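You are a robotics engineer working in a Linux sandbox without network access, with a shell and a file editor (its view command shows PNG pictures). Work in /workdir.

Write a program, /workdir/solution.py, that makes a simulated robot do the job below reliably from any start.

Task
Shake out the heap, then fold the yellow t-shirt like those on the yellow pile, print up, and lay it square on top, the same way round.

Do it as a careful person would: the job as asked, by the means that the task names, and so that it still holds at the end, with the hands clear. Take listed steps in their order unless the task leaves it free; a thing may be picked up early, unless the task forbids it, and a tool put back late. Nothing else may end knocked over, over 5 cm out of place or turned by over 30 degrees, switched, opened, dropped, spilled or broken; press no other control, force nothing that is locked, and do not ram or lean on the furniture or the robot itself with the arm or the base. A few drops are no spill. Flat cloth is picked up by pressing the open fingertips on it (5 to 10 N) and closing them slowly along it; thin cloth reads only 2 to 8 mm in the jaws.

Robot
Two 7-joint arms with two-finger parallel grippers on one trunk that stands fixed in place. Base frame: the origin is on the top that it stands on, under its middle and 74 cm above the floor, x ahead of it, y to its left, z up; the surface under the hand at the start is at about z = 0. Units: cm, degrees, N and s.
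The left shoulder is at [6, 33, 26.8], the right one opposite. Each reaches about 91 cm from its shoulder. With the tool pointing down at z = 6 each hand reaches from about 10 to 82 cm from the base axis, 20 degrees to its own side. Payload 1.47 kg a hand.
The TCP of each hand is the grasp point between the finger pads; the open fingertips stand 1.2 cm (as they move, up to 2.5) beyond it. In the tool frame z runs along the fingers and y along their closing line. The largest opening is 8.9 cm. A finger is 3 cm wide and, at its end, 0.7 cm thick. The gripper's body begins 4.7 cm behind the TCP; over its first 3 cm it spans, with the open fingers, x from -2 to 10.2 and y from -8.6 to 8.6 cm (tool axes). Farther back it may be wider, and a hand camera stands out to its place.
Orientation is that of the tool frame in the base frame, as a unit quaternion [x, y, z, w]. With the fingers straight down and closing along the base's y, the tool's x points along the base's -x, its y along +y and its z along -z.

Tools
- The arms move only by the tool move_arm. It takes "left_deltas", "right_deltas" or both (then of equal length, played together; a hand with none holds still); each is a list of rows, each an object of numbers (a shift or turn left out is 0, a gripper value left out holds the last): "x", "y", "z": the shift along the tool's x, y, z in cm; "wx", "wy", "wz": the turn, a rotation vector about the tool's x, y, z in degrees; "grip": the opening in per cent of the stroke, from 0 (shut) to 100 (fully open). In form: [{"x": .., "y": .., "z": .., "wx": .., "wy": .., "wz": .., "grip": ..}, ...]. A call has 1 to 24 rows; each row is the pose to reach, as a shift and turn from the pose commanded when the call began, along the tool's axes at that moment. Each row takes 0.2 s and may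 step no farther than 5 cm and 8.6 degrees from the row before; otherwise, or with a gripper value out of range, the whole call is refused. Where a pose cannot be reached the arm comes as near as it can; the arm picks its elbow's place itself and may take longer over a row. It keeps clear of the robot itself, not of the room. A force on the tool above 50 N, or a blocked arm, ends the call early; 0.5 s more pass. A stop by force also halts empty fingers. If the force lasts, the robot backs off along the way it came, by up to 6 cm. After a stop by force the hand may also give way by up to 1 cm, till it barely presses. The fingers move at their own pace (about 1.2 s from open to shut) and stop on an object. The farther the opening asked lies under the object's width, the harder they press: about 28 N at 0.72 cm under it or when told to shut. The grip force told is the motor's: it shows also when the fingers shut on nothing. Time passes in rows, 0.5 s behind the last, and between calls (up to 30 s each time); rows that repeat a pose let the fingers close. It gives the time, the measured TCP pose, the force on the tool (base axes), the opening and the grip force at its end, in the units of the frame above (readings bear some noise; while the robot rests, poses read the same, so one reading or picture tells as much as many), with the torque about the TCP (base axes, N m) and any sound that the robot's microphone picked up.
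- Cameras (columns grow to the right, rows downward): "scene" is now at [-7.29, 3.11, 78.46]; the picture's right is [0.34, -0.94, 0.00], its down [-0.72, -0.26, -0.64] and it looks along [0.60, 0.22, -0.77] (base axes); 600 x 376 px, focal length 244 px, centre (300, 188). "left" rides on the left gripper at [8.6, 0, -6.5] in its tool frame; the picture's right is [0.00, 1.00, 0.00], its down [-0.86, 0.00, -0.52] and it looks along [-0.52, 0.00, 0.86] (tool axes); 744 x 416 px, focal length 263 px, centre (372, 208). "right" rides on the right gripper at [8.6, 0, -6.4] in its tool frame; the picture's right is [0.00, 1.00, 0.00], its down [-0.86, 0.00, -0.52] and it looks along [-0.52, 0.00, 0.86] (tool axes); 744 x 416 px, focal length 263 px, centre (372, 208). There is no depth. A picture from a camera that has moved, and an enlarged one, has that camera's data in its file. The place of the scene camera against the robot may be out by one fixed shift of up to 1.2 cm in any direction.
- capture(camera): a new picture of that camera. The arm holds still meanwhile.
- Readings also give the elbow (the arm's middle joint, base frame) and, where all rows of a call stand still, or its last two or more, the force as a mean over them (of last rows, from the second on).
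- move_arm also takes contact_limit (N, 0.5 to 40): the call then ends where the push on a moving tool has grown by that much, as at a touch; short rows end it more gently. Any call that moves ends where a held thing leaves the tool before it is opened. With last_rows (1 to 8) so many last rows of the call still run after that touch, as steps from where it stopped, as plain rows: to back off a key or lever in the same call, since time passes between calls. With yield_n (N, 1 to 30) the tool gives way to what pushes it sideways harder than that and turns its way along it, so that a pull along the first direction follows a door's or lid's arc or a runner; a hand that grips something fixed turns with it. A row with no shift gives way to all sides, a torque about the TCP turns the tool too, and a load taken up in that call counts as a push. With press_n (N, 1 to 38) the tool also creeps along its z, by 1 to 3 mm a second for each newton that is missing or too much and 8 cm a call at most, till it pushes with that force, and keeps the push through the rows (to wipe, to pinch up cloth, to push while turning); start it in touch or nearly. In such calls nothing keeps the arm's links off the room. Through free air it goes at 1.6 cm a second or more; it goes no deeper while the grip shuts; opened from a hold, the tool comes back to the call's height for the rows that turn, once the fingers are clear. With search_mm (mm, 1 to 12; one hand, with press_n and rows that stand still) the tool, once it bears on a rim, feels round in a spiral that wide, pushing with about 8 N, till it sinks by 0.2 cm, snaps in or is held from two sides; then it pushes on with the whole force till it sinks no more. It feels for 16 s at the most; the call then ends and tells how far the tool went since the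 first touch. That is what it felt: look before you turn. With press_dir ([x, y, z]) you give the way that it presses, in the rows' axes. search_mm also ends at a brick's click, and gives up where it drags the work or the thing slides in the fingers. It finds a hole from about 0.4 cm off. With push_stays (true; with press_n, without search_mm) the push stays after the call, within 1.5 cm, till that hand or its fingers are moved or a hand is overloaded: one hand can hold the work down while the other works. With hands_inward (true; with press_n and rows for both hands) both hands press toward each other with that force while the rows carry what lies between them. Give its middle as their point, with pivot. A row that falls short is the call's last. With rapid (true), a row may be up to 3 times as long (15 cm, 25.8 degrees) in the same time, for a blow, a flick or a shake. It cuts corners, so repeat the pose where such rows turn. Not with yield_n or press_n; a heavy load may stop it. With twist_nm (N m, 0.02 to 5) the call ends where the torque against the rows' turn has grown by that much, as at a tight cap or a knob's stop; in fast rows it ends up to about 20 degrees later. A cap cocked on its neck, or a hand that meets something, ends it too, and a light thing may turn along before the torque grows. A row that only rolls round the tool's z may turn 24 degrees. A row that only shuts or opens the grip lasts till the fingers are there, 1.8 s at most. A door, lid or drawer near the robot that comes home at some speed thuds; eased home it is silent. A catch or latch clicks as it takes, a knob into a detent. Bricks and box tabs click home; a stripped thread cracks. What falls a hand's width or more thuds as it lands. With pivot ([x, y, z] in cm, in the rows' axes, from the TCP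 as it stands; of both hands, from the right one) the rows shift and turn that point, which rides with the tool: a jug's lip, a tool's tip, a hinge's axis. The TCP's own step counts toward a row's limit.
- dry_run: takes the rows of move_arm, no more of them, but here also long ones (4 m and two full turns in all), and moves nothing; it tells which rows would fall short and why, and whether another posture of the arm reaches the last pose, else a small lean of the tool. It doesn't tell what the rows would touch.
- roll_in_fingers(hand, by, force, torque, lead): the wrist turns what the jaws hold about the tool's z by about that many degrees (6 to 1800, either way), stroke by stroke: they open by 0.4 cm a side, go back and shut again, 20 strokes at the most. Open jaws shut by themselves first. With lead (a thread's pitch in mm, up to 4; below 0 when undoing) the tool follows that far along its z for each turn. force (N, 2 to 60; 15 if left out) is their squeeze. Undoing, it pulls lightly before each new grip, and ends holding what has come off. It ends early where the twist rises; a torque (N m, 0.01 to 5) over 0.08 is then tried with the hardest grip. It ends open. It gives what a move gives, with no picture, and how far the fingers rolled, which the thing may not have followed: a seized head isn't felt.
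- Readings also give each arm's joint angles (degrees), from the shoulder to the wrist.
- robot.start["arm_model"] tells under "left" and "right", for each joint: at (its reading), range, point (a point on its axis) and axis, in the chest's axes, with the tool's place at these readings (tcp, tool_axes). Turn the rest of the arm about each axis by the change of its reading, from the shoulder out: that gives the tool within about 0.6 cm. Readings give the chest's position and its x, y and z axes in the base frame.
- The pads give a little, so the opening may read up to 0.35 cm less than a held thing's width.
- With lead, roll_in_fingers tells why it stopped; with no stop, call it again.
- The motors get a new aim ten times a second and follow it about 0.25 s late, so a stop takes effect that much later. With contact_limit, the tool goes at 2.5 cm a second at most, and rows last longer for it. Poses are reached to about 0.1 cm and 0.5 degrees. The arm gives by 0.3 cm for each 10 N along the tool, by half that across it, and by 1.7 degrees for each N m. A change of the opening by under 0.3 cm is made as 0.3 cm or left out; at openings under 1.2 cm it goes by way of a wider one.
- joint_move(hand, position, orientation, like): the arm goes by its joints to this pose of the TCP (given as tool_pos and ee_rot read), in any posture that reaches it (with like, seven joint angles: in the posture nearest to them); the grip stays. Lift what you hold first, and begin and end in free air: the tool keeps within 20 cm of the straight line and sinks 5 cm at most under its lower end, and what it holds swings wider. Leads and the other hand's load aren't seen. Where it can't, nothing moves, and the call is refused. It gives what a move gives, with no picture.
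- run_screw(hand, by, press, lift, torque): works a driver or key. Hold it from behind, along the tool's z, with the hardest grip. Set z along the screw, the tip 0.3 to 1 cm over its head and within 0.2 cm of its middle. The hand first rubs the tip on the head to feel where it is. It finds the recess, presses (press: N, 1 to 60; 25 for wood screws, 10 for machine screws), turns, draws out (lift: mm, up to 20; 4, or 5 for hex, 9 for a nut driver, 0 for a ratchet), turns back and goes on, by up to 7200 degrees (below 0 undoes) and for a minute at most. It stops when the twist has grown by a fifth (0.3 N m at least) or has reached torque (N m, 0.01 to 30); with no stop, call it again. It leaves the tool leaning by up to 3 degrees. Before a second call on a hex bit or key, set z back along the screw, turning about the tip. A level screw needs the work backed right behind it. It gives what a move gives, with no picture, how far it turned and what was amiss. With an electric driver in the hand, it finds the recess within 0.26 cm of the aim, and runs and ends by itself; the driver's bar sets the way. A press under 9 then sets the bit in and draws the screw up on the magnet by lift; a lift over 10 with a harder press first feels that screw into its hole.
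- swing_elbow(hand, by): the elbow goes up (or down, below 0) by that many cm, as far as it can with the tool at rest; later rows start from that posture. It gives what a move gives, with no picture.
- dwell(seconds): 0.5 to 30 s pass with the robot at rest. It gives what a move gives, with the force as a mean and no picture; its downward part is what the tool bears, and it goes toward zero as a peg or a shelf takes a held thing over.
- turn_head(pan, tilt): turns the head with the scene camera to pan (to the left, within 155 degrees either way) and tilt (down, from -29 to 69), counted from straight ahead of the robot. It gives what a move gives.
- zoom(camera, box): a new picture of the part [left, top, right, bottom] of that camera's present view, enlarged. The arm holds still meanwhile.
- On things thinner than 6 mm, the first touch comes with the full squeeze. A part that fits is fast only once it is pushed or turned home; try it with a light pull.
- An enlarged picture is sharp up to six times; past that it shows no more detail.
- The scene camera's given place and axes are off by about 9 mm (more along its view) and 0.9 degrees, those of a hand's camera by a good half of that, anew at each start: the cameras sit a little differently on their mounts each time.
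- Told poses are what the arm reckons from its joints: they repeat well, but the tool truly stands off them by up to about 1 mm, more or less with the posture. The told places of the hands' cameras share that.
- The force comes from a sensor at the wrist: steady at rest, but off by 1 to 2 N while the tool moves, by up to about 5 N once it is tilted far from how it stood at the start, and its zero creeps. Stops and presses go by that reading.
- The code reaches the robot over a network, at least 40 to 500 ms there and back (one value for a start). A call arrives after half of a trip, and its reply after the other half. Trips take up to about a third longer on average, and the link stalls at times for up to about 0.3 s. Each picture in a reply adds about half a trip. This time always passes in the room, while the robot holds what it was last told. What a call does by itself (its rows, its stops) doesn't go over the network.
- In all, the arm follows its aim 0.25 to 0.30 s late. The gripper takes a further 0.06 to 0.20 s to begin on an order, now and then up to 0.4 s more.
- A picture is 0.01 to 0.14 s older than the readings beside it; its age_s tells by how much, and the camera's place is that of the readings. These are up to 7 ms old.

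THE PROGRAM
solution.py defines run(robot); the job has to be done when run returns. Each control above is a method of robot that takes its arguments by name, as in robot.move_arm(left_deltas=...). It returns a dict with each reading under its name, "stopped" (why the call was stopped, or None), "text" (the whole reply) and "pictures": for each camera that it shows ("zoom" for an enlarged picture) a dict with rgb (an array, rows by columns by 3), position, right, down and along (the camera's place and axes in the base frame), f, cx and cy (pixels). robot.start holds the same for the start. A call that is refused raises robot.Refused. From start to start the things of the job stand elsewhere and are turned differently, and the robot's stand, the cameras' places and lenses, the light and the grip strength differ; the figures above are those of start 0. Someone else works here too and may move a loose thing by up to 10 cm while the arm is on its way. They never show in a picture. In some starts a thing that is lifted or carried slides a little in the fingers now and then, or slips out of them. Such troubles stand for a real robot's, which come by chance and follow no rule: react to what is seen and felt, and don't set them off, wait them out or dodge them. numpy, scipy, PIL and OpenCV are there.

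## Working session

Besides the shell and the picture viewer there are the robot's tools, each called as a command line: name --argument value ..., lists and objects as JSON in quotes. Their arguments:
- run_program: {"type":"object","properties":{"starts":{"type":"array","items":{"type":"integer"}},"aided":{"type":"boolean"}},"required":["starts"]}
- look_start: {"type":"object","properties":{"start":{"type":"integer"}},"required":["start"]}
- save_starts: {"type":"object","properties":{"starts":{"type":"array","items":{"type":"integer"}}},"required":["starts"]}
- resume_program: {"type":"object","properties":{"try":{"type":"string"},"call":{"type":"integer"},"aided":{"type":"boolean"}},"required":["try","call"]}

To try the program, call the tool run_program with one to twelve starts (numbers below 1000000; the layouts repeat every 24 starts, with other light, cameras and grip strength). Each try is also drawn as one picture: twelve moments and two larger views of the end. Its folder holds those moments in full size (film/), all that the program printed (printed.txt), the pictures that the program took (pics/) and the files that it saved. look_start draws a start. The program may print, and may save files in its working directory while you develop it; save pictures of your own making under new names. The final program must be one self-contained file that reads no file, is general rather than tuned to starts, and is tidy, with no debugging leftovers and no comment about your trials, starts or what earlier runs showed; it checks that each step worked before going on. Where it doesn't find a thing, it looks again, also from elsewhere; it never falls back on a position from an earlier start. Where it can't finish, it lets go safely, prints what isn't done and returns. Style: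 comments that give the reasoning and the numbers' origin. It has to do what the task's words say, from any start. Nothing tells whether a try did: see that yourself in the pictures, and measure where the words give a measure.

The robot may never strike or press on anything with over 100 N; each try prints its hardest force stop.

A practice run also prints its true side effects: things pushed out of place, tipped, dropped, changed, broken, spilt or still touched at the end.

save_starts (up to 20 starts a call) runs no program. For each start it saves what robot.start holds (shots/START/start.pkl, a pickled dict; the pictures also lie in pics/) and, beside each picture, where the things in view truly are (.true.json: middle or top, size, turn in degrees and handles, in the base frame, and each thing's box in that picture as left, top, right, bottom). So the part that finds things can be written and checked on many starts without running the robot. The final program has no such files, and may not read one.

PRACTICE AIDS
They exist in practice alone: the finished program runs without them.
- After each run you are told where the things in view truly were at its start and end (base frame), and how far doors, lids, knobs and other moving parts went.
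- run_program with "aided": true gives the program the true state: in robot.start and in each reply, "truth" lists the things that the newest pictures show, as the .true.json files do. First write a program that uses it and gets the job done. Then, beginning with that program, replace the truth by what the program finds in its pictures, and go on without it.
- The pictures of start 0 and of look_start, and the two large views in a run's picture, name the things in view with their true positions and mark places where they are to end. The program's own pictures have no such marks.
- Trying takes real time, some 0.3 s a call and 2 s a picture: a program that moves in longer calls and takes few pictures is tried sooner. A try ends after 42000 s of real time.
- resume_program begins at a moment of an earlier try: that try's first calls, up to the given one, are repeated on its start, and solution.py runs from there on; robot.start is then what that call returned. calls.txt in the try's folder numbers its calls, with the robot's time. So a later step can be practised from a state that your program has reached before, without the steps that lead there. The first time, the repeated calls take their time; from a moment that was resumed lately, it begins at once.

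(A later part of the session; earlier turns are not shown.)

```bash
cd /workdir; sed -n 1,420p src/d_job.py
```

```text
# ---------------------------------------------------------------------- the job

PILE_TOP = 4.1
PACKET_LENGTH = 22.7


class Style:
    direct, bite_opening, overhang, roll, sweep, half_stretch, lay_step = False, 45, 2.0, 0.0, 1.5, 1.0, 2.5


def tuck(frame, ends, way, lifts, floor, stretch=1.0):
    """Both hands' works for a fold between two points of the crease; way points to the flap."""
    half_jaw = AJAR * STROKE / 2
    tracks = []
    for end, lift in zip(ends, lifts):
        ahead, z = np.transpose([(0, 0), (-3, 4), (-lift - 2, lift), (2 - lift, lift - 2), (-1.5, floor + 1.4), (1, floor)])
        tracks.append(np.c_[end + (ahead[:, None] - half_jaw) * way, TIP + z])
    gap = tracks[1] - tracks[0]
    span = norm(gap[0]) * (1 + stretch / 40 * vec(0, 1, 1, 1, 1, 0.5))
    spread = (span - norm(gap))[:, None] / 2 * unit(gap[0])
    return [(frame.world(track), heading(way @ frame.axes), 15) for track in (tracks[0] - spread, tracks[1] + spread)]


def side_tuck(frame, side, hem=0.0, shoulder=41.6):
    ends = [vec(side * crease_x(y), y) for y in (hem + 1.8, shoulder - 1.8)]
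    return tuck(frame, ends, vec(side, 0), (10.0, 14.5), 0.9)


def half_tuck(frame, sides=(-8.6, 8.6), y=LENGTH - PACKET_LENGTH):
    return tuck(frame, [vec(x + k * 2.0, y) for k, x in zip((1, -1), sides)], vec(0, -1), (y, y), 1.8, Style.half_stretch)


def all_tucks(frame, sides=(1, -1)):
    return [side_tuck(frame, k) for k in sides] + ([] if Style.direct else [half_tuck(frame)])


def lay_profile(depth):
    """(ahead, z) from shaking to lying, for cloth that hangs `depth` cm from the fingertips.
    It touches down at a shallow slope, so the lowest edge trails instead of tucking under,
    and is drawn a little at the end to pull it smooth."""
    top = depth + TIP + 3
    return np.array([[depth / 2, top + 10], [depth + 3, top], [depth - 5, top - 7], [3, TIP + 2.2], [0, TIP + 0.8]])


SLEEVE_SPAN, HEM_SPAN, HEM_DEPTH = 43.0, 26.5, LENGTH - 2.5  # between the hands, and hanging from them
NARROW = 30
LOAD = [(k * 6.0, depth, 4.0) for k in (1, -1) for depth in (8, 16)]


class Layout:
    """Finds places on the table where the cloth has room and the hands can do their work."""

    CELL = 3

    def __init__(self, room, things):
        self.room = room
        self.grid = lattice(np.arange(-18, 85, self.CELL), np.arange(-60, 62, self.CELL))
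        self.free = np.minimum(room.free(self.grid), norm(self.grid[..., None, :] - things).min(-1) - 4)
        self.reach = {}
        for hand, high in product(HANDS, (False, True)):
            rooms = []
            for turn in (-100, 0, 100) if high else (-120, -60, 0, 60, 120):
                poses = np.concatenate([at_height(self.grid, 46.0 if high else TIP),
                                        bearing(hand, self.grid)[..., None] + turn, 0 * self.grid], -1)
                rooms.append(room.clearance_at(hand, within_reach(hand, poses) if high else poses))
            self.reach[hand, high] = np.maximum(np.max(rooms, 0), -10)

    def value(self, layer, points):
        cells = np.moveaxis((points[..., :2] - self.grid[0, 0]) / self.CELL, -1, 0)
        return ndimage.map_coordinates(layer, cells, order=1, cval=-20)

    def places(self, cloth, tasks, angles, hands=HANDS):
        """For each angle the best frame and its room. cloth: local points that must lie on free
        table; tasks: pairs of lists of local points, one list for each hand."""
        origins = lattice(np.arange(4, 70, 1.5), np.arange(-44, 46, 1.5)).reshape(-1, 2)
        found = []
        for angle in angles:
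            turned = Frame((0, 0), angle)

            def reached(hand, points):
                return np.min([self.value(self.reach[hand, p[2] > 25], origins + p[:2]) for p in turned.world(points)], 0)

            rooms = [self.value(self.free, origins + p) for p in turned.world(cloth)]
            for first, second in tasks:
                rooms.append(np.max([np.minimum(reached(h, first), reached(OTHER[h], second)) for h in hands], 0))
            # Of places that are all roomy enough, the one with the most room all round is taken.
            rooms = np.array(rooms)
            best = np.argmax(np.minimum(rooms.min(0), ENOUGH + 2) + 0.1 * np.minimum(rooms, 12).mean(0))
            found.append((rooms[:, best].min(), Frame(origins[best], angle)))
        return found

    def flat_places(self):
        """Frames for the open shirt, with what each is worth to the folds that follow."""
        tasks = [[work[0][[0, 2, -1]] for work in fold] for fold in all_tucks(Frame((0, 0), 90))]
        tasks.append([np.insert(lay_profile(HEM_DEPTH)[[1, -1]], 0, k * HEM_SPAN / 2, 1) for k in (1, -1)])
        found = []
        for clear, frame in self.places(PATTERN.outline[::20], tasks, np.arange(-180, 180, 15)):
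            if clear > -1:
                worths = [plan_pair(self.room, fold).worth for fold in all_tucks(frame)]
                found.append((min(merit(clear), *worths) + 0.3 * np.mean(worths), frame))
        return found


class Job:
    def __init__(self, robot):
        self.first_pictures = list(robot.start["pictures"].values())
        self.room = find_room(self.first_pictures)
        self.arms = Arms(robot, self.room)
        self.head, self.offsets = None, [np.zeros(2)]
        self.pile = self.pile_hand = self.layout = self.flat_places = None
        self.done = []  # what was done to the shirt since it was last shaken out

    # ---- looking

    def picture(self, camera):
        return self.arms.call("capture", camera=camera)["pictures"][camera]

    def scene(self, pan, tilt):
        if self.head != (pan, tilt):
            self.arms.call("turn_head", pan=pan, tilt=tilt)
            self.head = pan, tilt
        return self.picture("scene")

    def look_down(self, hand, centre, z, size):
        """The patch at a place, seen by a hand's camera from just high enough to show all of it:
        clear of the fingers the camera sees from 7 degrees one side of straight down to 42 the other."""
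        height = z + size / 1.02
        views = np.array([pose(hand, centre + (0.39 * (height - z) - 8.6) * along(yaw), height - 6.5, yaw)
                          for yaw in np.arange(0, 360, 20)])
        views = np.r_[views, within_reach(hand, views)]
        worths = merit(self.room.clearance_at(hand, views)) - abs(views[:, 3] - bearing(hand, views)) / 200
        self.arms.travel({hand: views[np.argmax(worths)]})
        seen = patches(self.picture(hand), self.room, z)
        return min(seen, key=lambda patch: norm(patch.centre - centre) - patch.area / 30, default=None)

    @staticmethod
    def nearer_hand(point):
        return min(HANDS, key=lambda hand: norm(point - SHOULDER[hand][:2]))

    def measure_packet(self, hand, centre, z):
        """Looks at a folded shirt from above, again if it is not in the middle of the view."""
        for _ in range(3):
            patch = self.look_down(hand, centre, z, 38)
            if patch is None:
                break
            if not patch.cut and norm(patch.centre - centre) < 4:
                return Packet(patch)
            centre = patch.centre
        raise Trouble("no folded shirt is seen there")

    def survey(self):
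        """Finds the pile and what else lies on the table."""
        self.arms.park()
        pictures = [self.picture(hand) for hand in HANDS] + [self.scene(pan, 58) for pan in (-115, -55, 0)]
        self.room = self.arms.room = find_room(self.first_pictures + pictures)
        things = [other_things(picture, self.room) for picture in pictures]
        seen = [patch for picture in pictures for patch in patches(picture, self.room, PILE_TOP)]
        for patch in sorted(seen, key=lambda p: -p.box()[3] - min(len(p.printed()), 200) / 1000):
            hand = self.nearer_hand(patch.centre)
            try:
                pile = self.measure_packet(hand, patch.centre, PILE_TOP)
            except Trouble:
                continue
            if pile.fill > 0.9:
                things += [pile.patch.points[::23], pile.patch.outline[::6], other_things(pile.patch.picture, self.room)]
                self.pile, self.pile_hand, self.layout = pile, hand, Layout(self.room, np.concatenate(things))
                self.flat_places = [(worth + 0.5 * self.stack_plan(Frame(frame.world((0, LENGTH - PACKET_LENGTH)), frame.angle))[0], frame)
                                    for worth, frame in self.layout.flat_places()]
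                self.arms.park()
                return
        raise Trouble("the yellow pile was not found")

    def trued(self, picture):
        """A picture of the head's camera, shifted by what the hands' cameras found it to be off."""
        offset = np.median(self.offsets, 0)
        return dict(picture, position=picture["position"] + np.r_[offset, 0], offset=offset)

    def off_pile(self, points):
        """How far points lie outside the pile's rectangle (negative: inside)."""
        return (abs(self.pile.local(points)) - (self.pile.width / 2, self.pile.length / 2)).max(-1)

    def look(self):
        """The loose shirt as the head sees it, enlarged; None if it is nowhere beside the pile."""
        for pan, tilt in ((0, 58), (40, 58), (-40, 58), (0, 40), (-90, 62), (-140, 58), (100, 62)):
            picture = self.trued(self.scene(pan, tilt))
            loose = [p for p in patches(picture, self.room, 0.5) if p.area * np.mean(self.off_pile(p.points) > 5) > 60]
            if loose and not loose[0].cut:
                pixels = project(picture, at_height(loose[0].outline, 0.5))
                box = np.r_[np.maximum(pixels.min(0) - 12, 0), np.minimum(pixels.max(0) + 12, picture["rgb"].shape[1::-1])]
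                enlarged = self.arms.call("zoom", camera="scene", box=box.astype(int).tolist())["pictures"]["zoom"]
                return min(patches(self.trued(enlarged), self.room, 0.5) + loose[:1],
                           key=lambda p: norm(p.centre - loose[0].centre) + 3 * (p is loose[0]))
        return None

    # ---- gripping

    def take(self, patch, paths, opening=AJAR, anchored=False, floor=0.0, near=9.0, alike=False):
        """Pinches at the start of each path. From just above, each hand's camera corrects the
        place; these corrections are returned. A hand that comes up empty tries farther in."""
        arms = self.arms
        draws = {h: anchored * unit(path[1, :2] - path[0, :2]) * opening * STROKE / 2 for h, path in paths.items()}
        starts = {hand: shifted(path[0], -draws[hand]) for hand, path in paths.items()}
        arms.travel({hand: raised(start, HOVER - TIP) for hand, start in starts.items()})
        shifts = {hand: self.correction(patch, hand, start[:2], near) for hand, start in starts.items()}
        if alike:
            shifts = dict.fromkeys(shifts, np.mean(list(shifts.values()), 0))
        empty = list(paths)
        for deeper in (0.0, 1.0, 2.0):
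            arms.pinch({h: shifted(starts[h], shifts[h] + deeper * patch.inward(starts[h][:2], 5.0)[0]) for h in empty},
                       opening, floor, draws)
            empty = [hand for hand in empty if not arms.holds(hand)]
            if not empty:
                return shifts
            arms.let_go(empty, opening)
        raise Trouble("the cloth would not be pinched")

    def correction(self, patch, hand, point, near):
        shift, agreement = realign(patch, self.picture(hand), point, near)
        if agreement < 0.85 or abs(shift).max() > 6:
            raise Trouble("the cloth is not where it was seen")
        if "offset" in patch.picture:
            self.offsets.append(patch.picture["offset"] + shift)
        return shift

    @staticmethod
    def rim_grip(patch, point):
        """Just inside the rim, closing across it: that takes the edge and little else."""
        point = patch.outline[np.argmin(norm(patch.outline - point))]
        inward = patch.inward(point, 3.5)[0]
        return point + 1.6 * inward, heading(inward)

    def shake(self, tops, times):
        beat = vec(-11, -11, 0, 0)
        self.arms.play({h: top + np.outer(np.tile(beat, times), vec(0, 0, 1, 0, 0, 0)) for h, top in tops.items()})

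    # ---- opening the heap

    def trail_plan(self, patch, tip, hand):
        """A way to lift the shirt by one tip and draw it out toward that hand's own side."""
        point, closing = self.rim_grip(patch, tip)
        idle = standing(elbow_up(OTHER[hand], self.arms.rest_pose(OTHER[hand])))
        task = [(0, 0, 12), (0, 50, 58)], [(0, 30, TIP), (0, 46, TIP)]
        cloth = list(product((-9, 0, 9), (10, 20, 30, 40, 52))) + [(0, 0)]
        plans = []
        for clear, frame in self.layout.places(cloth, [task], -90 * SIDE[hand] + vec(-20, -10, 0, 10, 20), [hand]):
            points = np.r_[at_height([point, point], vec(TIP, 16)), frame.world([(0, 36, 66), (0, 52, 57), (0, 0, 12)])]
            # The tool turns with the arm, as a twist does no harm to cloth hanging from one tip.
            turn = bearing(hand, points) - bearing(hand, point)
            plan = best_together({hand: ways_to_work(self.room, hand, points, closing + turn, 45), OTHER[hand]: idle})
            plans.append(Plan(plan.worth + merit(clear), plan.room, {hand: plan.paths[hand]}))
        return max(plans, key=lambda plan: plan.worth)

    def trail(self, patch, paths):
        """Lifts, shakes and draws out the shirt. What hung lowest then lies farthest from the hand."""
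        (hand, path), = paths.items()
        self.take(patch, paths)
        self.arms.follow({hand: path[1:3]}, 11, exact=8)
        self.shake({hand: path[2]}, 2)
        self.arms.follow({hand: path[3]}, 7, exact=8)
        self.arms.follow({hand: path[4]})
        self.arms.check_hold([hand])
        patch = self.look()
        if patch is None:
            raise Trouble("the shirt is not in view")
        return hand, patch, patch.farthest(lambda p: norm(p - path[4, :2]))

    def shake_out(self, patch):
        """Hung from any point, a shirt's lowest point is one of its corners, and hung from that,
        the corner across from it. Ends with the shirt laid down from these two."""
        arms, heaped = self.arms, patch.area < 500
        if heaped:
            patch = self.look_down(self.nearer_hand(patch.centre), patch.centre, 1.0, 34) or patch
            arms.park([OTHER[self.nearer_hand(patch.centre)]])
            tips = sorted(patch.tips(), key=lambda tip: patch.inward(tip, 6.0)[1])
        else:
            # What hung lowest between two hands is a corner already.
            a, b = patch.ends()
            tips = sorted(patch.tips(), key=lambda tip: -abs(Frame(a, heading(b - a)).local(tip)[0]))
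        plans = [self.trail_plan(patch, tip, self.nearer_hand(patch.centre if heaped else tip)) for tip in tips[:3]]
        plan = max(plans, key=lambda plan: min(plan.room, 1.0), default=Plan(0, -9, None))
        if plan.room < TOO_TIGHT:
            self.fetch(patch)
            return
        for count in range(3):
            hand, patch, tip = self.trail(patch, plan.paths)
            held = arms.pose(hand)
            # From corner to corner the shirt reaches 43 cm and more from under the raised hand.
            if count == 2 or (count >= heaped and norm(tip - held[:2]) > 41):
                break
            plan = self.trail_plan(patch, tip, OTHER[hand])
            need(plan.room)
            arms.let_go([hand])
            arms.park([hand])
        paths = self.spread_plan([self.rim_grip(patch, tip), (held[:2], held[3] - 90)], hand)
        self.take(patch, {OTHER[hand]: paths[OTHER[hand]]})
        self.spread(paths, 2)
        self.done = ["heap"]

    def fetch(self, patch):
        """Brings a shirt from the pile or from a corner of the table to its middle."""
        arms = self.arms
        if patch is None:
            point, floor = self.pile.origin, PILE_TOP + 1.0
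        else:
            points = patch.points[::7]
            point = points[np.argmax(np.minimum(np.minimum(-patch.outside(points), self.off_pile(points) - 2), 4)
                                     + np.minimum(self.room.free(points), 12) / 3)]
            floor = 1.0
        hand = self.nearer_hand(point)
        ways = ways_to_work(self.room, hand, at_height([point, point], vec(floor + TIP, 36)), 0, 90)
        best = np.argmax(merit(ways.rooms) - ways.costs / 4)
        need(ways.rooms[best])
        grip, top = ways.paths[best]
        arms.travel({hand: raised(grip, HOVER - TIP)})
        arms.pinch({hand: grip}, 65, floor, {hand: np.zeros(2)})
        arms.check_hold([hand])
        self.done = []
        arms.follow({hand: top})
        self.set_down(hand)

    def set_down(self, hand):
        arms = self.arms
        spot = pose(hand, vec(34, 6 * SIDE[hand]), 36)
        arms.travel({hand: spot}, [(0, 10, 4)])
        arms.follow({hand: raised(spot, -27)}, 7)
        arms.let_go([hand])
        arms.park()

    @staticmethod
    def carry_works(grips, frame, sign, span, depth, slack):
        """Both hands' ways from their grips up to the shaking and down into a frame;
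        sign tells on which side of the frame the first grip ends."""
        (a, _), (b, _) = grips
        turn = wrap(heading(sign * frame.axes[0]) - heading(a - b))
        profile = lay_profile(depth)
        middle = ((a + b) / 2 + frame.world((0, profile[0, 0]))) / 2
        works = []
        for k, (point, closing) in zip((1, -1), grips):
            halfway = middle + k * along(heading(a - b) + turn / 2) * norm(a - b) / 2
            points = np.r_[at_height([point, point, halfway], vec(TIP, 14, 0.7 * profile[0, 1])),
                           frame.world(np.insert(profile, 0, k * sign * span / 2, 1))]
            works.append((points, closing + turn * np.r_[0, 0, 0.5, np.ones(len(profile))], slack))
        return works, turn

    def best_carry(self, candidates, holder=None):
        """candidates: (worth of the place, works, turn). Plans the likeliest few in full.
        holder is the hand that has the second grip already."""
        plans = []
        for place, works, turn in sorted(candidates, key=lambda c: abs(c[2]) / 60 - c[0])[:30]:
            if len(plans) >= 7 and max(plan.room for plan in plans) > 0:
                break
            if holder:
                holding = self.arms.pose(holder), self.arms.joints(holder)
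                plan = best_together({OTHER[holder]: ways_to_work(self.room, OTHER[holder], *works[0]),
                                      holder: ways_to_work(self.room, holder, *works[1], holding=holding)})
            else:
                plan = plan_pair(self.room, works)
            plans.append(plan._replace(worth=place + plan.worth - abs(turn) / 90))
        plan = max(plans, key=lambda plan: (plan.room > TOO_TIGHT, plan.worth), default=Plan(0, -9, None))
        need(plan.room)
        return plan.paths

    def spread_plan(self, grips, holder=None, span=None, liking=0.0):
        span, depth = span or float(np.clip(norm(grips[0][0] - grips[1][0]) + 5, 30, 50)), 33.0
        lay = [np.insert(lay_profile(depth)[[1, -1]], 0, k * span / 2, 1) for k in (1, -1)]
        regrip = [[(k * 14, depth - 5, TIP), (k * span / 2, 0, TIP)] for k in (1, -1)]
        rim = subdivide(np.array([(0, -8), (8, -8), (span / 2 + 2, 0), (span / 2, 14), (14, depth), (0, depth)]), 2)
        angles = np.r_[-45:46:15, 150:211:15]
        candidates = []
        for (clear, frame), sign in product(self.layout.places(np.r_[rim, rim * (-1, 1)], [lay, regrip], angles), (1, -1)):
            works, turn = self.carry_works(grips, frame, sign, span, depth, 60)
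            if abs(turn) < 150 and clear > -2:
                # Drawn toward the robot, the far end lies where it is best seen and reached.
                candidates.append((merit(clear) - abs(wrap(frame.angle)) / 180 + liking * sign, works, turn))
        return self.best_carry(candidates, holder)

    def spread(self, paths, shakes):
        """Lifts the shirt by both grips, draws it taut, shakes it and lays it down."""
        arms = self.arms
        outward = {hand: unit(paths[hand][3, :2] - paths[OTHER[hand]][3, :2]) for hand in HANDS}
        planned = norm(paths[LEFT][3, :2] - paths[RIGHT][3, :2])
        span = min(norm(arms.pose(LEFT)[:2] - arms.pose(RIGHT)[:2]), planned)

        def at_span(index):
            return {hand: shifted(paths[hand][index], outward[hand] * (span - planned) / 2) for hand in HANDS}

        arms.follow({hand: np.r_[paths[hand][1:3], [top]] for hand, top in at_span(3).items()}, 9)
        # The cloth gives about 1 cm a newton, and a pinch holds at least 5 N.
        while True:
            arms.check_hold(HANDS)
            pull = -np.mean([arms.reading(hand, "force")[:2] @ outward[hand] for hand in HANDS])
            if pull > 1.0 or span > planned + 6:
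                break
            span += 2.5 if planned > 35 else 1.5
            arms.follow(at_span(3))
        span -= np.clip(pull - 0.8, 0, 2.5) * planned / 60
        if shakes:
            self.shake(at_span(3), shakes)
        laying = arms.sidestep(at_span(slice(4, None)))
        arms.follow({hand: path[0] for hand, path in laying.items()}, 7)
        arms.follow({hand: path[1:] for hand, path in laying.items()})
        arms.check_hold(HANDS)
        arms.let_go(HANDS)
        arms.park()

    def by_hem(self, patch, body):
        """Lays the shirt from its hem corners into a place for folding. It is turned over if it
        lies open without showing its print; under a collar flap the print cannot be told."""
        inset, grips = NARROW * STROKE / 2 - 0.4, []
        for k in (1, -1):
            way = unit(vec(k, -1))
            corner = patch.rim_from(body, HEM_CORNER * (k, 1) - 6 * way, way)
            grips.append((body.world(corner - inset * way), heading(way @ body.axes)))
        face_down = patch.rim_from(body, vec(0, 20), vec(0, 1))[1] > 37 and len(patch.printed()) < FULL_PRINT / 3
        candidates = []
        for (worth, frame), sign in product(self.flat_places, (1, -1)):
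            works, turn = self.carry_works(grips, Frame(frame.world((0, 1)), frame.angle), sign, HEM_SPAN, HEM_DEPTH, 30)
            if abs(turn) < 150:
```

```bash
cd /workdir; sed -n 420,610p src/d_job.py; cat src/z15.py src/y_log.py
```

```text
            if abs(turn) < 150:
                candidates.append((worth + 5 * sign * (-1 if face_down else 1), works, turn))
        paths = self.best_carry(candidates)
        self.take(patch, paths, NARROW)
        self.spread(paths, 0)

    def by_sleeves(self, patch, tips):
        face_down = len(patch.printed()) < FULL_PRINT / 3
        paths = self.spread_plan([self.rim_grip(patch, tip) for tip in tips], span=SLEEVE_SPAN, liking=2 if face_down else -2)
        self.take(patch, paths)
        self.spread(paths, 1)

    def by_diagonal(self, patch, corners):
        paths = self.spread_plan([self.rim_grip(patch, corner) for corner in corners])
        self.take(patch, paths)
        self.spread(paths, 2)

    def open_further(self, patch):
        """Lays the shirt down once more, from the best two corners that it shows; False if there are none."""
        done, body = self.done, find_hem(patch)
        if body and done[-3:] != ["hem"] * 3:
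            done.append("hem")
            self.by_hem(patch, body)
            return True
        shirt = Shirt(patch)
        if shirt.misfit > 1.9:
            return False
        hems, tips = ([shirt.free_corner(point * (k, 1)) for k in (1, -1)] for point in (HEM_CORNER, SLEEVE_TIP))
        if all(tip is not None for tip in tips) and done[-2:] != ["sleeves"] * 2:
            done.append("sleeves")
            self.by_sleeves(patch, tips)
            return True
        for corners in zip(hems, tips[::-1]):
            if all(corner is not None for corner in corners) and done[-1] != "diagonal":
                done.append("diagonal")
                self.by_diagonal(patch, corners)
                return True
        return False

    # ---- folding

    def fold_once(self, patch, works, floor, near):
        plan = plan_pair(self.room, works)
        need(plan.room)
        shifts = self.take(patch, plan.paths, AJAR, True, floor, near, alike=True)
        paths = {hand: shifted(path, shifts[hand]) for hand, path in plan.paths.items()}
        self.arms.follow({hand: path[1:3] for hand, path in paths.items()}, 4.0)
        self.arms.follow({hand: path[3:] for hand, path in paths.items()}, 3.0)
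        self.arms.check_hold(HANDS)
        self.arms.let_go(HANDS, NARROW)

    def fold_side(self, shirt):
        k, patch = shirt.open_sides[0], shirt.patch
        hem, shoulder = (patch.rim_from(shirt, vec(k * crease_x(y), y), vec(0, way))[1] for y, way in ((8, -1), (34, 1)))
        self.done.append("side")
        self.fold_once(patch, side_tuck(shirt, k, hem, shoulder), 0.0, 11.0)
        self.arms.park()

    def fold_across(self, shirt):
        """Gives the packet as a patch, and a frame at the middle of its fold."""
        patch, y = shirt.patch, shirt.neck - PACKET_LENGTH
        sides = [patch.rim_from(shirt, vec(0, y), vec(k, 0))[0] for k in (-1, 1)]
        if Style.direct:
            return patch, Frame(shirt.world((np.mean(sides), y)), shirt.angle)
        self.done.append("across")
        self.fold_once(patch, half_tuck(shirt, sides, y), 0.3, 26.0)
        self.arms.park()
        packet = self.measure_packet(self.pile_hand, shirt.world((0, y + PACKET_LENGTH / 2)), 1.5)
        return packet.patch, Frame(packet.world((0, -packet.length / 2)), packet.angle)

    # ---- stacking

    def stack_plan(self, fold, floor=0.0):
        """The way up from the middle of the fold, and the way down onto the pile."""
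        pile, hand = self.pile, self.pile_hand
        half_jaw = Style.bite_opening * STROKE / 2
        bite = half_jaw if Style.direct else 2 * half_jaw - 0.6
        depth = PACKET_LENGTH - bite
        carry = PILE_TOP + TIP + depth + 4
        if Style.direct:
            lift = [(0, 0, TIP + t * (carry - TIP)) for t in (0, 0.3, 0.6, 1)]
        else:
            lift = [(0, bite, TIP), (0, bite + 0.2 * depth, TIP + 0.5 * depth), (0, bite + 0.6 * depth, TIP + 0.95 * depth),
                    (0, bite + 0.8 * depth, carry - floor)]
        lift = fold.world(lift) + floor * UP
        end, top = bite - 0.5 - PACKET_LENGTH / 2, PILE_TOP + TIP
        back = end + depth + Style.overhang
        lay = pile.world([(0, back + 2, carry), (0, back, top + depth - Style.overhang / 4), (0, end + 0.5 * depth, top + 0.7 * depth - Style.overhang / 2),
                          (0, end + 2.5, top + 3.3), (0, end, top + 1.0)])

        def best(points, yaw, leans, costs):
            """The worth, the room and the path with the best of the leans."""
            paths = np.tile(pose(hand, points.mean(0), 0, yaw), (len(leans), len(points), 1))
            paths[..., :3], paths[..., 4:] = points, leans
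            paths[:, 1:] = within_reach(hand, paths[:, 1:])
            fine = subdivide(paths, 2)
            rooms = self.room.clearance(hand, fine, joints_along(hand, fine)).min(-1)
            worths = merit(rooms) - costs
            return worths.max(), rooms[worths.argmax()], paths[worths.argmax()]

        # The tool is tipped about the closing line alike at both ends, so the packet hangs straight.
        rolls = np.array(list(product((0, 20, 40), (-20, 0, 15, 30))))
        pitch = rolls @ np.array([(1, 1, 0.5, 0, 0), (0, 0, 0.5, 1, 1)])
        plans = []
        for yaw, turn, tip in product((90, -90), (0, 12, -12), (0, 10, -10, 20, -20)):
            up = best(lift, fold.angle + yaw + turn, tip * along(fold.angle + yaw + turn)[None, None], 0)
            down = best(lay, pile.angle + yaw + turn, tip * along(pile.angle + yaw + turn) + pitch[..., None] * pile.axes[1],
                        abs(rolls - Style.roll).sum(1) / 30)
            plans.append((min(up[0], down[0]) + 0.3 * (up[0] + down[0]) - abs(turn) / 8 - (tip / 12) ** 2,
                          min(up[1], down[1]), up[2], down[2]))
        return max(plans, key=lambda plan: plan[0])

    def stack(self, patch, fold, floor=0.0):
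        arms, hand = self.arms, self.pile_hand
        _, tight, up, down = self.stack_plan(fold, floor)
        need(tight)
        shift = self.take(patch, {hand: up}, Style.bite_opening, not Style.direct, floor + 0.4, 26.0 if Style.direct else 12.0)[hand]
        self.done.append("stack")
        arms.follow({hand: shifted(up[1:], shift)}, 3.5)
        arms.check_hold([hand])
        self.peek("lifted")
        arms.travel({hand: down[0]}, LOAD)
        arms.check_hold([hand])
        self.peek("over")
        arms.follow({hand: down[1:]}, Style.lay_step)
        self.peek("laid")
        back, rise = np.transpose([(0.3, 0.1), (0.8, 0.2), (1.3, 0.3), (1.3, 0.5), (2.3, Style.sweep), (3.5, Style.sweep),
                                   (4.3, Style.sweep + 1), (4.3, 5), (4.3, 9)])
        back = back * (1 if Style.sweep else 0.3)
        arms.play({hand: arms.pose(hand) + np.c_[np.outer(-back, self.pile.axes[1]), rise, np.zeros((len(back), 3))]}, {hand: NARROW})

    # ---- the whole

    def recover(self):
        """Sets down whatever is held, and clears the view."""
        arms = self.arms
        low = [hand for hand in HANDS if arms.pose(hand)[2] < 16]
        high = [hand for hand in HANDS if arms.holds(hand) and hand not in low]
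        if low + high[1:]:
            arms.let_go(low + high[1:])
        arms.park([hand for hand in HANDS if hand not in high[:1]])
        if high:
            self.done = []
            self.set_down(high[0])

    def step(self):
        """Looks at the shirt and does the next thing to it. True once it lies on the pile."""
        patch = self.look()
        if patch is None and "stack" not in self.done:
            raise Trouble("the shirt is not in view")
        if patch is None or self.off_pile(patch.points).min() < -5:
            self.fetch(patch)
            return False
        shirt = FaceUp(patch)
        if self.done and self.done.count("side") < 4 and self.foldable(shirt):
            if shirt.open_sides:
                self.fold_side(shirt)
                return False
            self.pile = self.measure_packet(self.pile_hand, self.pile.origin, PILE_TOP)
            self.stack(*self.fold_across(shirt))
            return True
        if not 0 < len(self.done) < 8 or not self.open_further(patch):
            self.shake_out(patch)
        return False

    def foldable(self, shirt):
        return not shirt.flaw and all(plan_pair(self.room, works).room > TOO_TIGHT for works in all_tucks(shirt, shirt.open_sides))

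    def work(self):
        self.survey()
        troubled = False
        for _ in range(30):
            try:
                if troubled:
                    self.recover()
                troubled = False
                if self.step():
                    return
            except Trouble as trouble:
                print("trying again:", trouble)
                troubled = True
        raise Trouble("the shirt is not folded and on the pile")

    def peek(self, tag):
        pass
for n in ('survey', 'look', 'take', 'shake_out', 'trail', 'spread', 'fold_once', 'fold_side', 'fold_across', 'stack', 'recover', 'look_down', 'by_hem', 'by_sleeves', 'by_diagonal', 'fetch', 'set_down'): traced(Job, n)
traced(Job, 'best_carry', lambda r: [r[LEFT][[0, -1]], r[RIGHT][[0, -1]]])
traced(Job, 'measure_packet', lambda p: [p.origin, float(p.angle), p.width, p.length, round(p.fill, 3), 'print', p.local(np.median(p.patch.printed(), 0))])
traced(Arms, 'joint_plan', lambda r: [float(r[0]), len(r[1])])
_foldable = Job.foldable
def foldable(self, s):
    r = _foldable(self, s)
    if s.misfit < 0.95 or r: log('   FACE', s.origin, float(s.angle), 'mis', round(s.misfit, 2), 'open', s.open_sides, 'neck', s.neck, 'gap', s.gaps.max(), s.flaw, r, *[np.array([s.patch.rim_from(s, vec(0, y), vec(k, 0))[0] for y in (3, 12, 21, 30, 38)]) for k in (-1, 1)])
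    return r
Job.foldable = foldable
_further, _shake_out, _recover = Job.open_further, Job.shake_out, Job.recover
def open_further(self, *a):
    if self.arms.last['clock'] > 305: raise RuntimeError('too long')
    return _further(self, *a)
def shake_out(self, *a):
    if self.arms.last['clock'] > 235: raise RuntimeError('too long')
    return _shake_out(self, *a)
def recover(self):
    T.fails = getattr(T, 'fails', 0) + 1
    if T.fails > 4: raise RuntimeError('too many troubles')
    _recover(self)
Job.open_further, Job.shake_out, Job.recover = open_further, shake_out, recover
def result(job, tag):
    T.tag = tag; near = job.look_down(RIGHT, job.pile.origin, 5.5, 38); job.peek(tag)
    t, p = shirt_truth(), max(T.truth['folded yellow t-shirt'], key=lambda t: t['centre'][2]); f = Frame(p['centre'][:2], p['yaw'] + 90)
    log('RESULT', tag, 'corners', f.local(np.array(t['corners'])), 'own', f.local(np.array(t['own_corners'])), 'neck', f.local(np.array(t['neck'])), 'top', t['top_z'], 'open', t['lies_open'], 'pile err', f.local(job.pile.origin), float(wrap(job.pile.angle - f.angle)))
    print(tag, 'top', t['top_z'])
    return near
def smooth(job, y, force, wide):
    arms, h, pile = job.arms, RIGHT, job.pile; T.tag = 'smooth'
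    ways = ways_to_work(job.room, h, pile.world([(0, y, PILE_TOP + TIP + 1), (0, y, PILE_TOP + TIP + 1)]), pile.angle + 90, 15)
    best = np.argmax(merit(ways.rooms) - ways.costs); need(ways.rooms[best]); p = ways.paths[best, 0]
    arms.travel({h: raised(p, 8)}); arms.follow({h: [raised(p, 3), raised(p, 0.6)]}, 2.5, grips={h: 50})
    for _ in range(3):
        arms.call('move_arm', press_n=force, right_deltas=[{}] * 3)
        if arms.reading(h, 'force')[2] > force / 2: break
    arms.call('move_arm', press_n=force, right_deltas=[{'z': 0.015 * (wide - 50) * t * t, 'grip': 50 + (wide - 50) * t} for t in (0.25, 0.5, 0.75, 1.0, 1.0)])
    job.peek('smoothing'); arms.let_go([h], wide)
VARIANTS = {  # layout: settings
    0:  dict(direct=True, bite_opening=45, overhang=2.0, sweep=1.5),
    2:  dict(direct=True, bite_opening=70, overhang=2.0, sweep=1.5),
    7:  dict(direct=True, bite_opening=100, overhang=2.0, sweep=1.5, roll=30),
    6:  dict(direct=True, bite_opening=45, overhang=5.0, sweep=0.0, roll=30),
    9:  dict(direct=True, bite_opening=70, overhang=0.0, sweep=2.2, lay_step=4.5),
    14: dict(direct=True, bite_opening=100, overhang=5.0, sweep=1.5),
    11: dict(bite_opening=45, overhang=2.0, sweep=1.5, half_stretch=0.0),
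    16: dict(bite_opening=35, overhang=5.0, sweep=0.0, half_stretch=0.0),
    19: dict(bite_opening=65, overhang=5.0, sweep=1.5),
    10: dict(bite_opening=45, overhang=2.0, sweep=2.2, roll=30),
    21: dict(bite_opening=35, overhang=2.0, sweep=1.5, lay_step=4.5),
    23: dict(bite_opening=65, overhang=5.0, sweep=0.0, roll=30, half_stretch=0.0),
}
def run(robot):
    s = layout_of(robot)
    for k, v in VARIANTS.get(s, {}).items(): setattr(Style, k, v)
    log('layout', s, VARIANTS.get(s)); T.job = job = Job(robot)
    _survey = job.survey
    def survey():
        _survey(); log('room', job.room.angle, job.room.low, job.room.high); log('pile truth', T.truth.get('folded yellow t-shirt'))
        log('places', [(round(float(w), 1), int(f.angle), f.world((0, 21)).round().tolist()) for w, f in job.flat_places])
    job.survey = survey
    try:
        job.work(); log('DONE', job.done); result(job, 'end')
        if job.arms.last['clock'] < 385:
            smooth(job, 7.0, (3, 5)[s % 2], (80, 95)[s % 3 > 0]); result(job, 'end2')
        if job.arms.last['clock'] < 330:
            job.arms.park(); job.fetch(job.look()); T.tag = 'fetched'; job.look()
    except Exception as e:
        log(traceback.format_exc()); print('failed:', repr(e)[:100])
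        try: T.tag = 'fail'; job.scene(0, 58)
        except Exception: pass
    print(*job.done); log('NEEDS', sorted(T.needs)[:6])


# ================================================================ trial harness (not part of the final program)
import pickle, time, traceback, json
HEAPS = [(51.2,29.5),(43.6,-3.6),(51.6,27.2),(43.6,5.2),(48.1,-4.7),(45.8,15.9),(46.5,0.1),(47.3,28.1),(47.4,11.3),(48.8,0.5),(46.3,-3.6),(52.1,34.9),
         (44.3,8.7),(37.4,29.2),(47.9,12.3),(43.1,-6.6),(38.4,22.8),(41.3,20.7),(47.0,16.0),(45.9,18.8),(39.7,24.8),(44.4,-4.0),(47.5,19.0),(37.8,2.5)]
class T:
    truth = {}; n = 0; k = 0; t0 = time.time(); tag = ''; job = None
def log(*a):
    with open('log.txt', 'a') as f: print(*[np.round(x, 1).tolist() if isinstance(x, (np.ndarray, float, np.floating)) else x for x in a], file=f)
def note_truth(r):
    by = {}
    for t in r.get('truth') or []: by.setdefault(t['name'], []).append(t)
    T.truth.update(by); return by
def shirt_truth(): return T.truth['yellow t-shirt'][0]
_call = Arms.call
def call(self, control, **a):
    try: r = _call(self, control, **a)
    except Exception as e:
        log('REFUSED', control, repr(e)[:300]); raise
    T.n += 1; by = note_truth(r); L = self.last
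    if control in ('capture', 'zoom'):
        name = a['camera'] if control == 'capture' else 'zoom'
        p = dict(r['pictures'][name]); T.k += 1
        p['jpg'] = cv2.imencode('.jpg', p.pop('rgb')[..., ::-1], [1, 96, cv2.IMWRITE_JPEG_SAMPLING_FACTOR, cv2.IMWRITE_JPEG_SAMPLING_FACTOR_444])[1].tobytes()
        p.update(truth=by, call=T.n, reading={k: v for k, v in L.items() if k not in ('pictures', 'text', 'truth', 'arm_model')})
        pickle.dump(p, open(f'p{T.k:03d}_{T.tag}_{name}.pkl', 'wb'))
        t = by.get('yellow t-shirt')
        log(f'[{T.n}] pic {T.k} {name}', *( ['TRUE', t[0].get('own_corners'), t[0].get('neck'), str(t[0].get('lies_open')), t[0].get('top_z')] if t else []))
    elif control != 'dry_run':
        out = [f"[{T.n} t={L['clock']} r={time.time()-T.t0:.0f}] {control[:4]}", {k: (np.round(v).astype(int).tolist() if k == 'like' else v) for k, v in a.items() if 'deltas' not in k and k not in ('position', 'orientation', 'hand')} or '']
        for h in HANDS:
            if h + '_deltas' in a or a.get('hand') == h:
                p = self.pose(h); e = links(h, elbow_up(h, p))[0][3]
                out += [h[0].upper(), len(a.get(h + '_deltas', [])), p, 'w', L[h + '_gripper_width'], 'F', L[h + '_force'], 'el', int(norm(self.reading(h, 'elbow') - e)), 'c', float(self.room.clearance(h, p, self.joints(h))), 'j', np.round(self.reading(h, 'joint angles')).astype(int)]
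        log(*out, 'STOPPED ' + str(r['stopped']) if r.get('stopped') else '')
    return r
Arms.call = call
def traced(cls, name, show=None):
    f = getattr(cls, name)
    def g(self, *a, **k):
        old, T.tag = T.tag, (name if name not in ('look', 'take', 'correction', 'look_down', 'measure_packet', 'trail', 'spread', 'fold_once') else T.tag + '-' + name[:4]); log('>>', name); t = time.process_time()
        try: r = f(self, *a, **k)
        except Trouble as e:
            log('<< TROUBLE', name, e); raise
        finally: T.tag = old
        if show: log('<<', name, *show(r), 'cpu', time.process_time() - t)
        return r
    setattr(cls, name, g)
def layout_of(robot):
    note_truth(robot.start)
    if 'yellow t-shirt' in T.truth: c = shirt_truth()['centre'][:2]
    else: c = None
    return None if c is None else int(np.argmin(norm(np.array(HEAPS) - c)))
_need = need
def need(c):
    if c < 2: log('   need', float(c))
    T.needs.append(round(float(c), 1)); _need(c)
T.needs = []
_realign = realign
def realign(patch, picture, point, near):
    r = _realign(patch, picture, point, near); log('   realign', point, r[0], round(float(r[1]), 3)); return r
def peek(self, tag):
    old, T.tag = T.tag, tag
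    try:
        h = RIGHT; p = self.arms.pose(h)
        self.picture(h)
        pic = self.scene(float(np.clip(np.round(heading(p[:2]) / 20) * 20, -150, 150)) if tag != 'lifted' else 0, 58)
        c = project(pic, p[:3] - (0, 0, 0 if tag == 'laid' else 10))
        box = np.clip(np.r_[c - (110, 70), c + (110, 70)], 0, (600, 376, 600, 376)).astype(int)
        if box[2] - box[0] > 30 and box[3] - box[1] > 30: self.arms.call('zoom', camera='scene', box=box.tolist())
    finally: T.tag = old
Job.peek = peek
```

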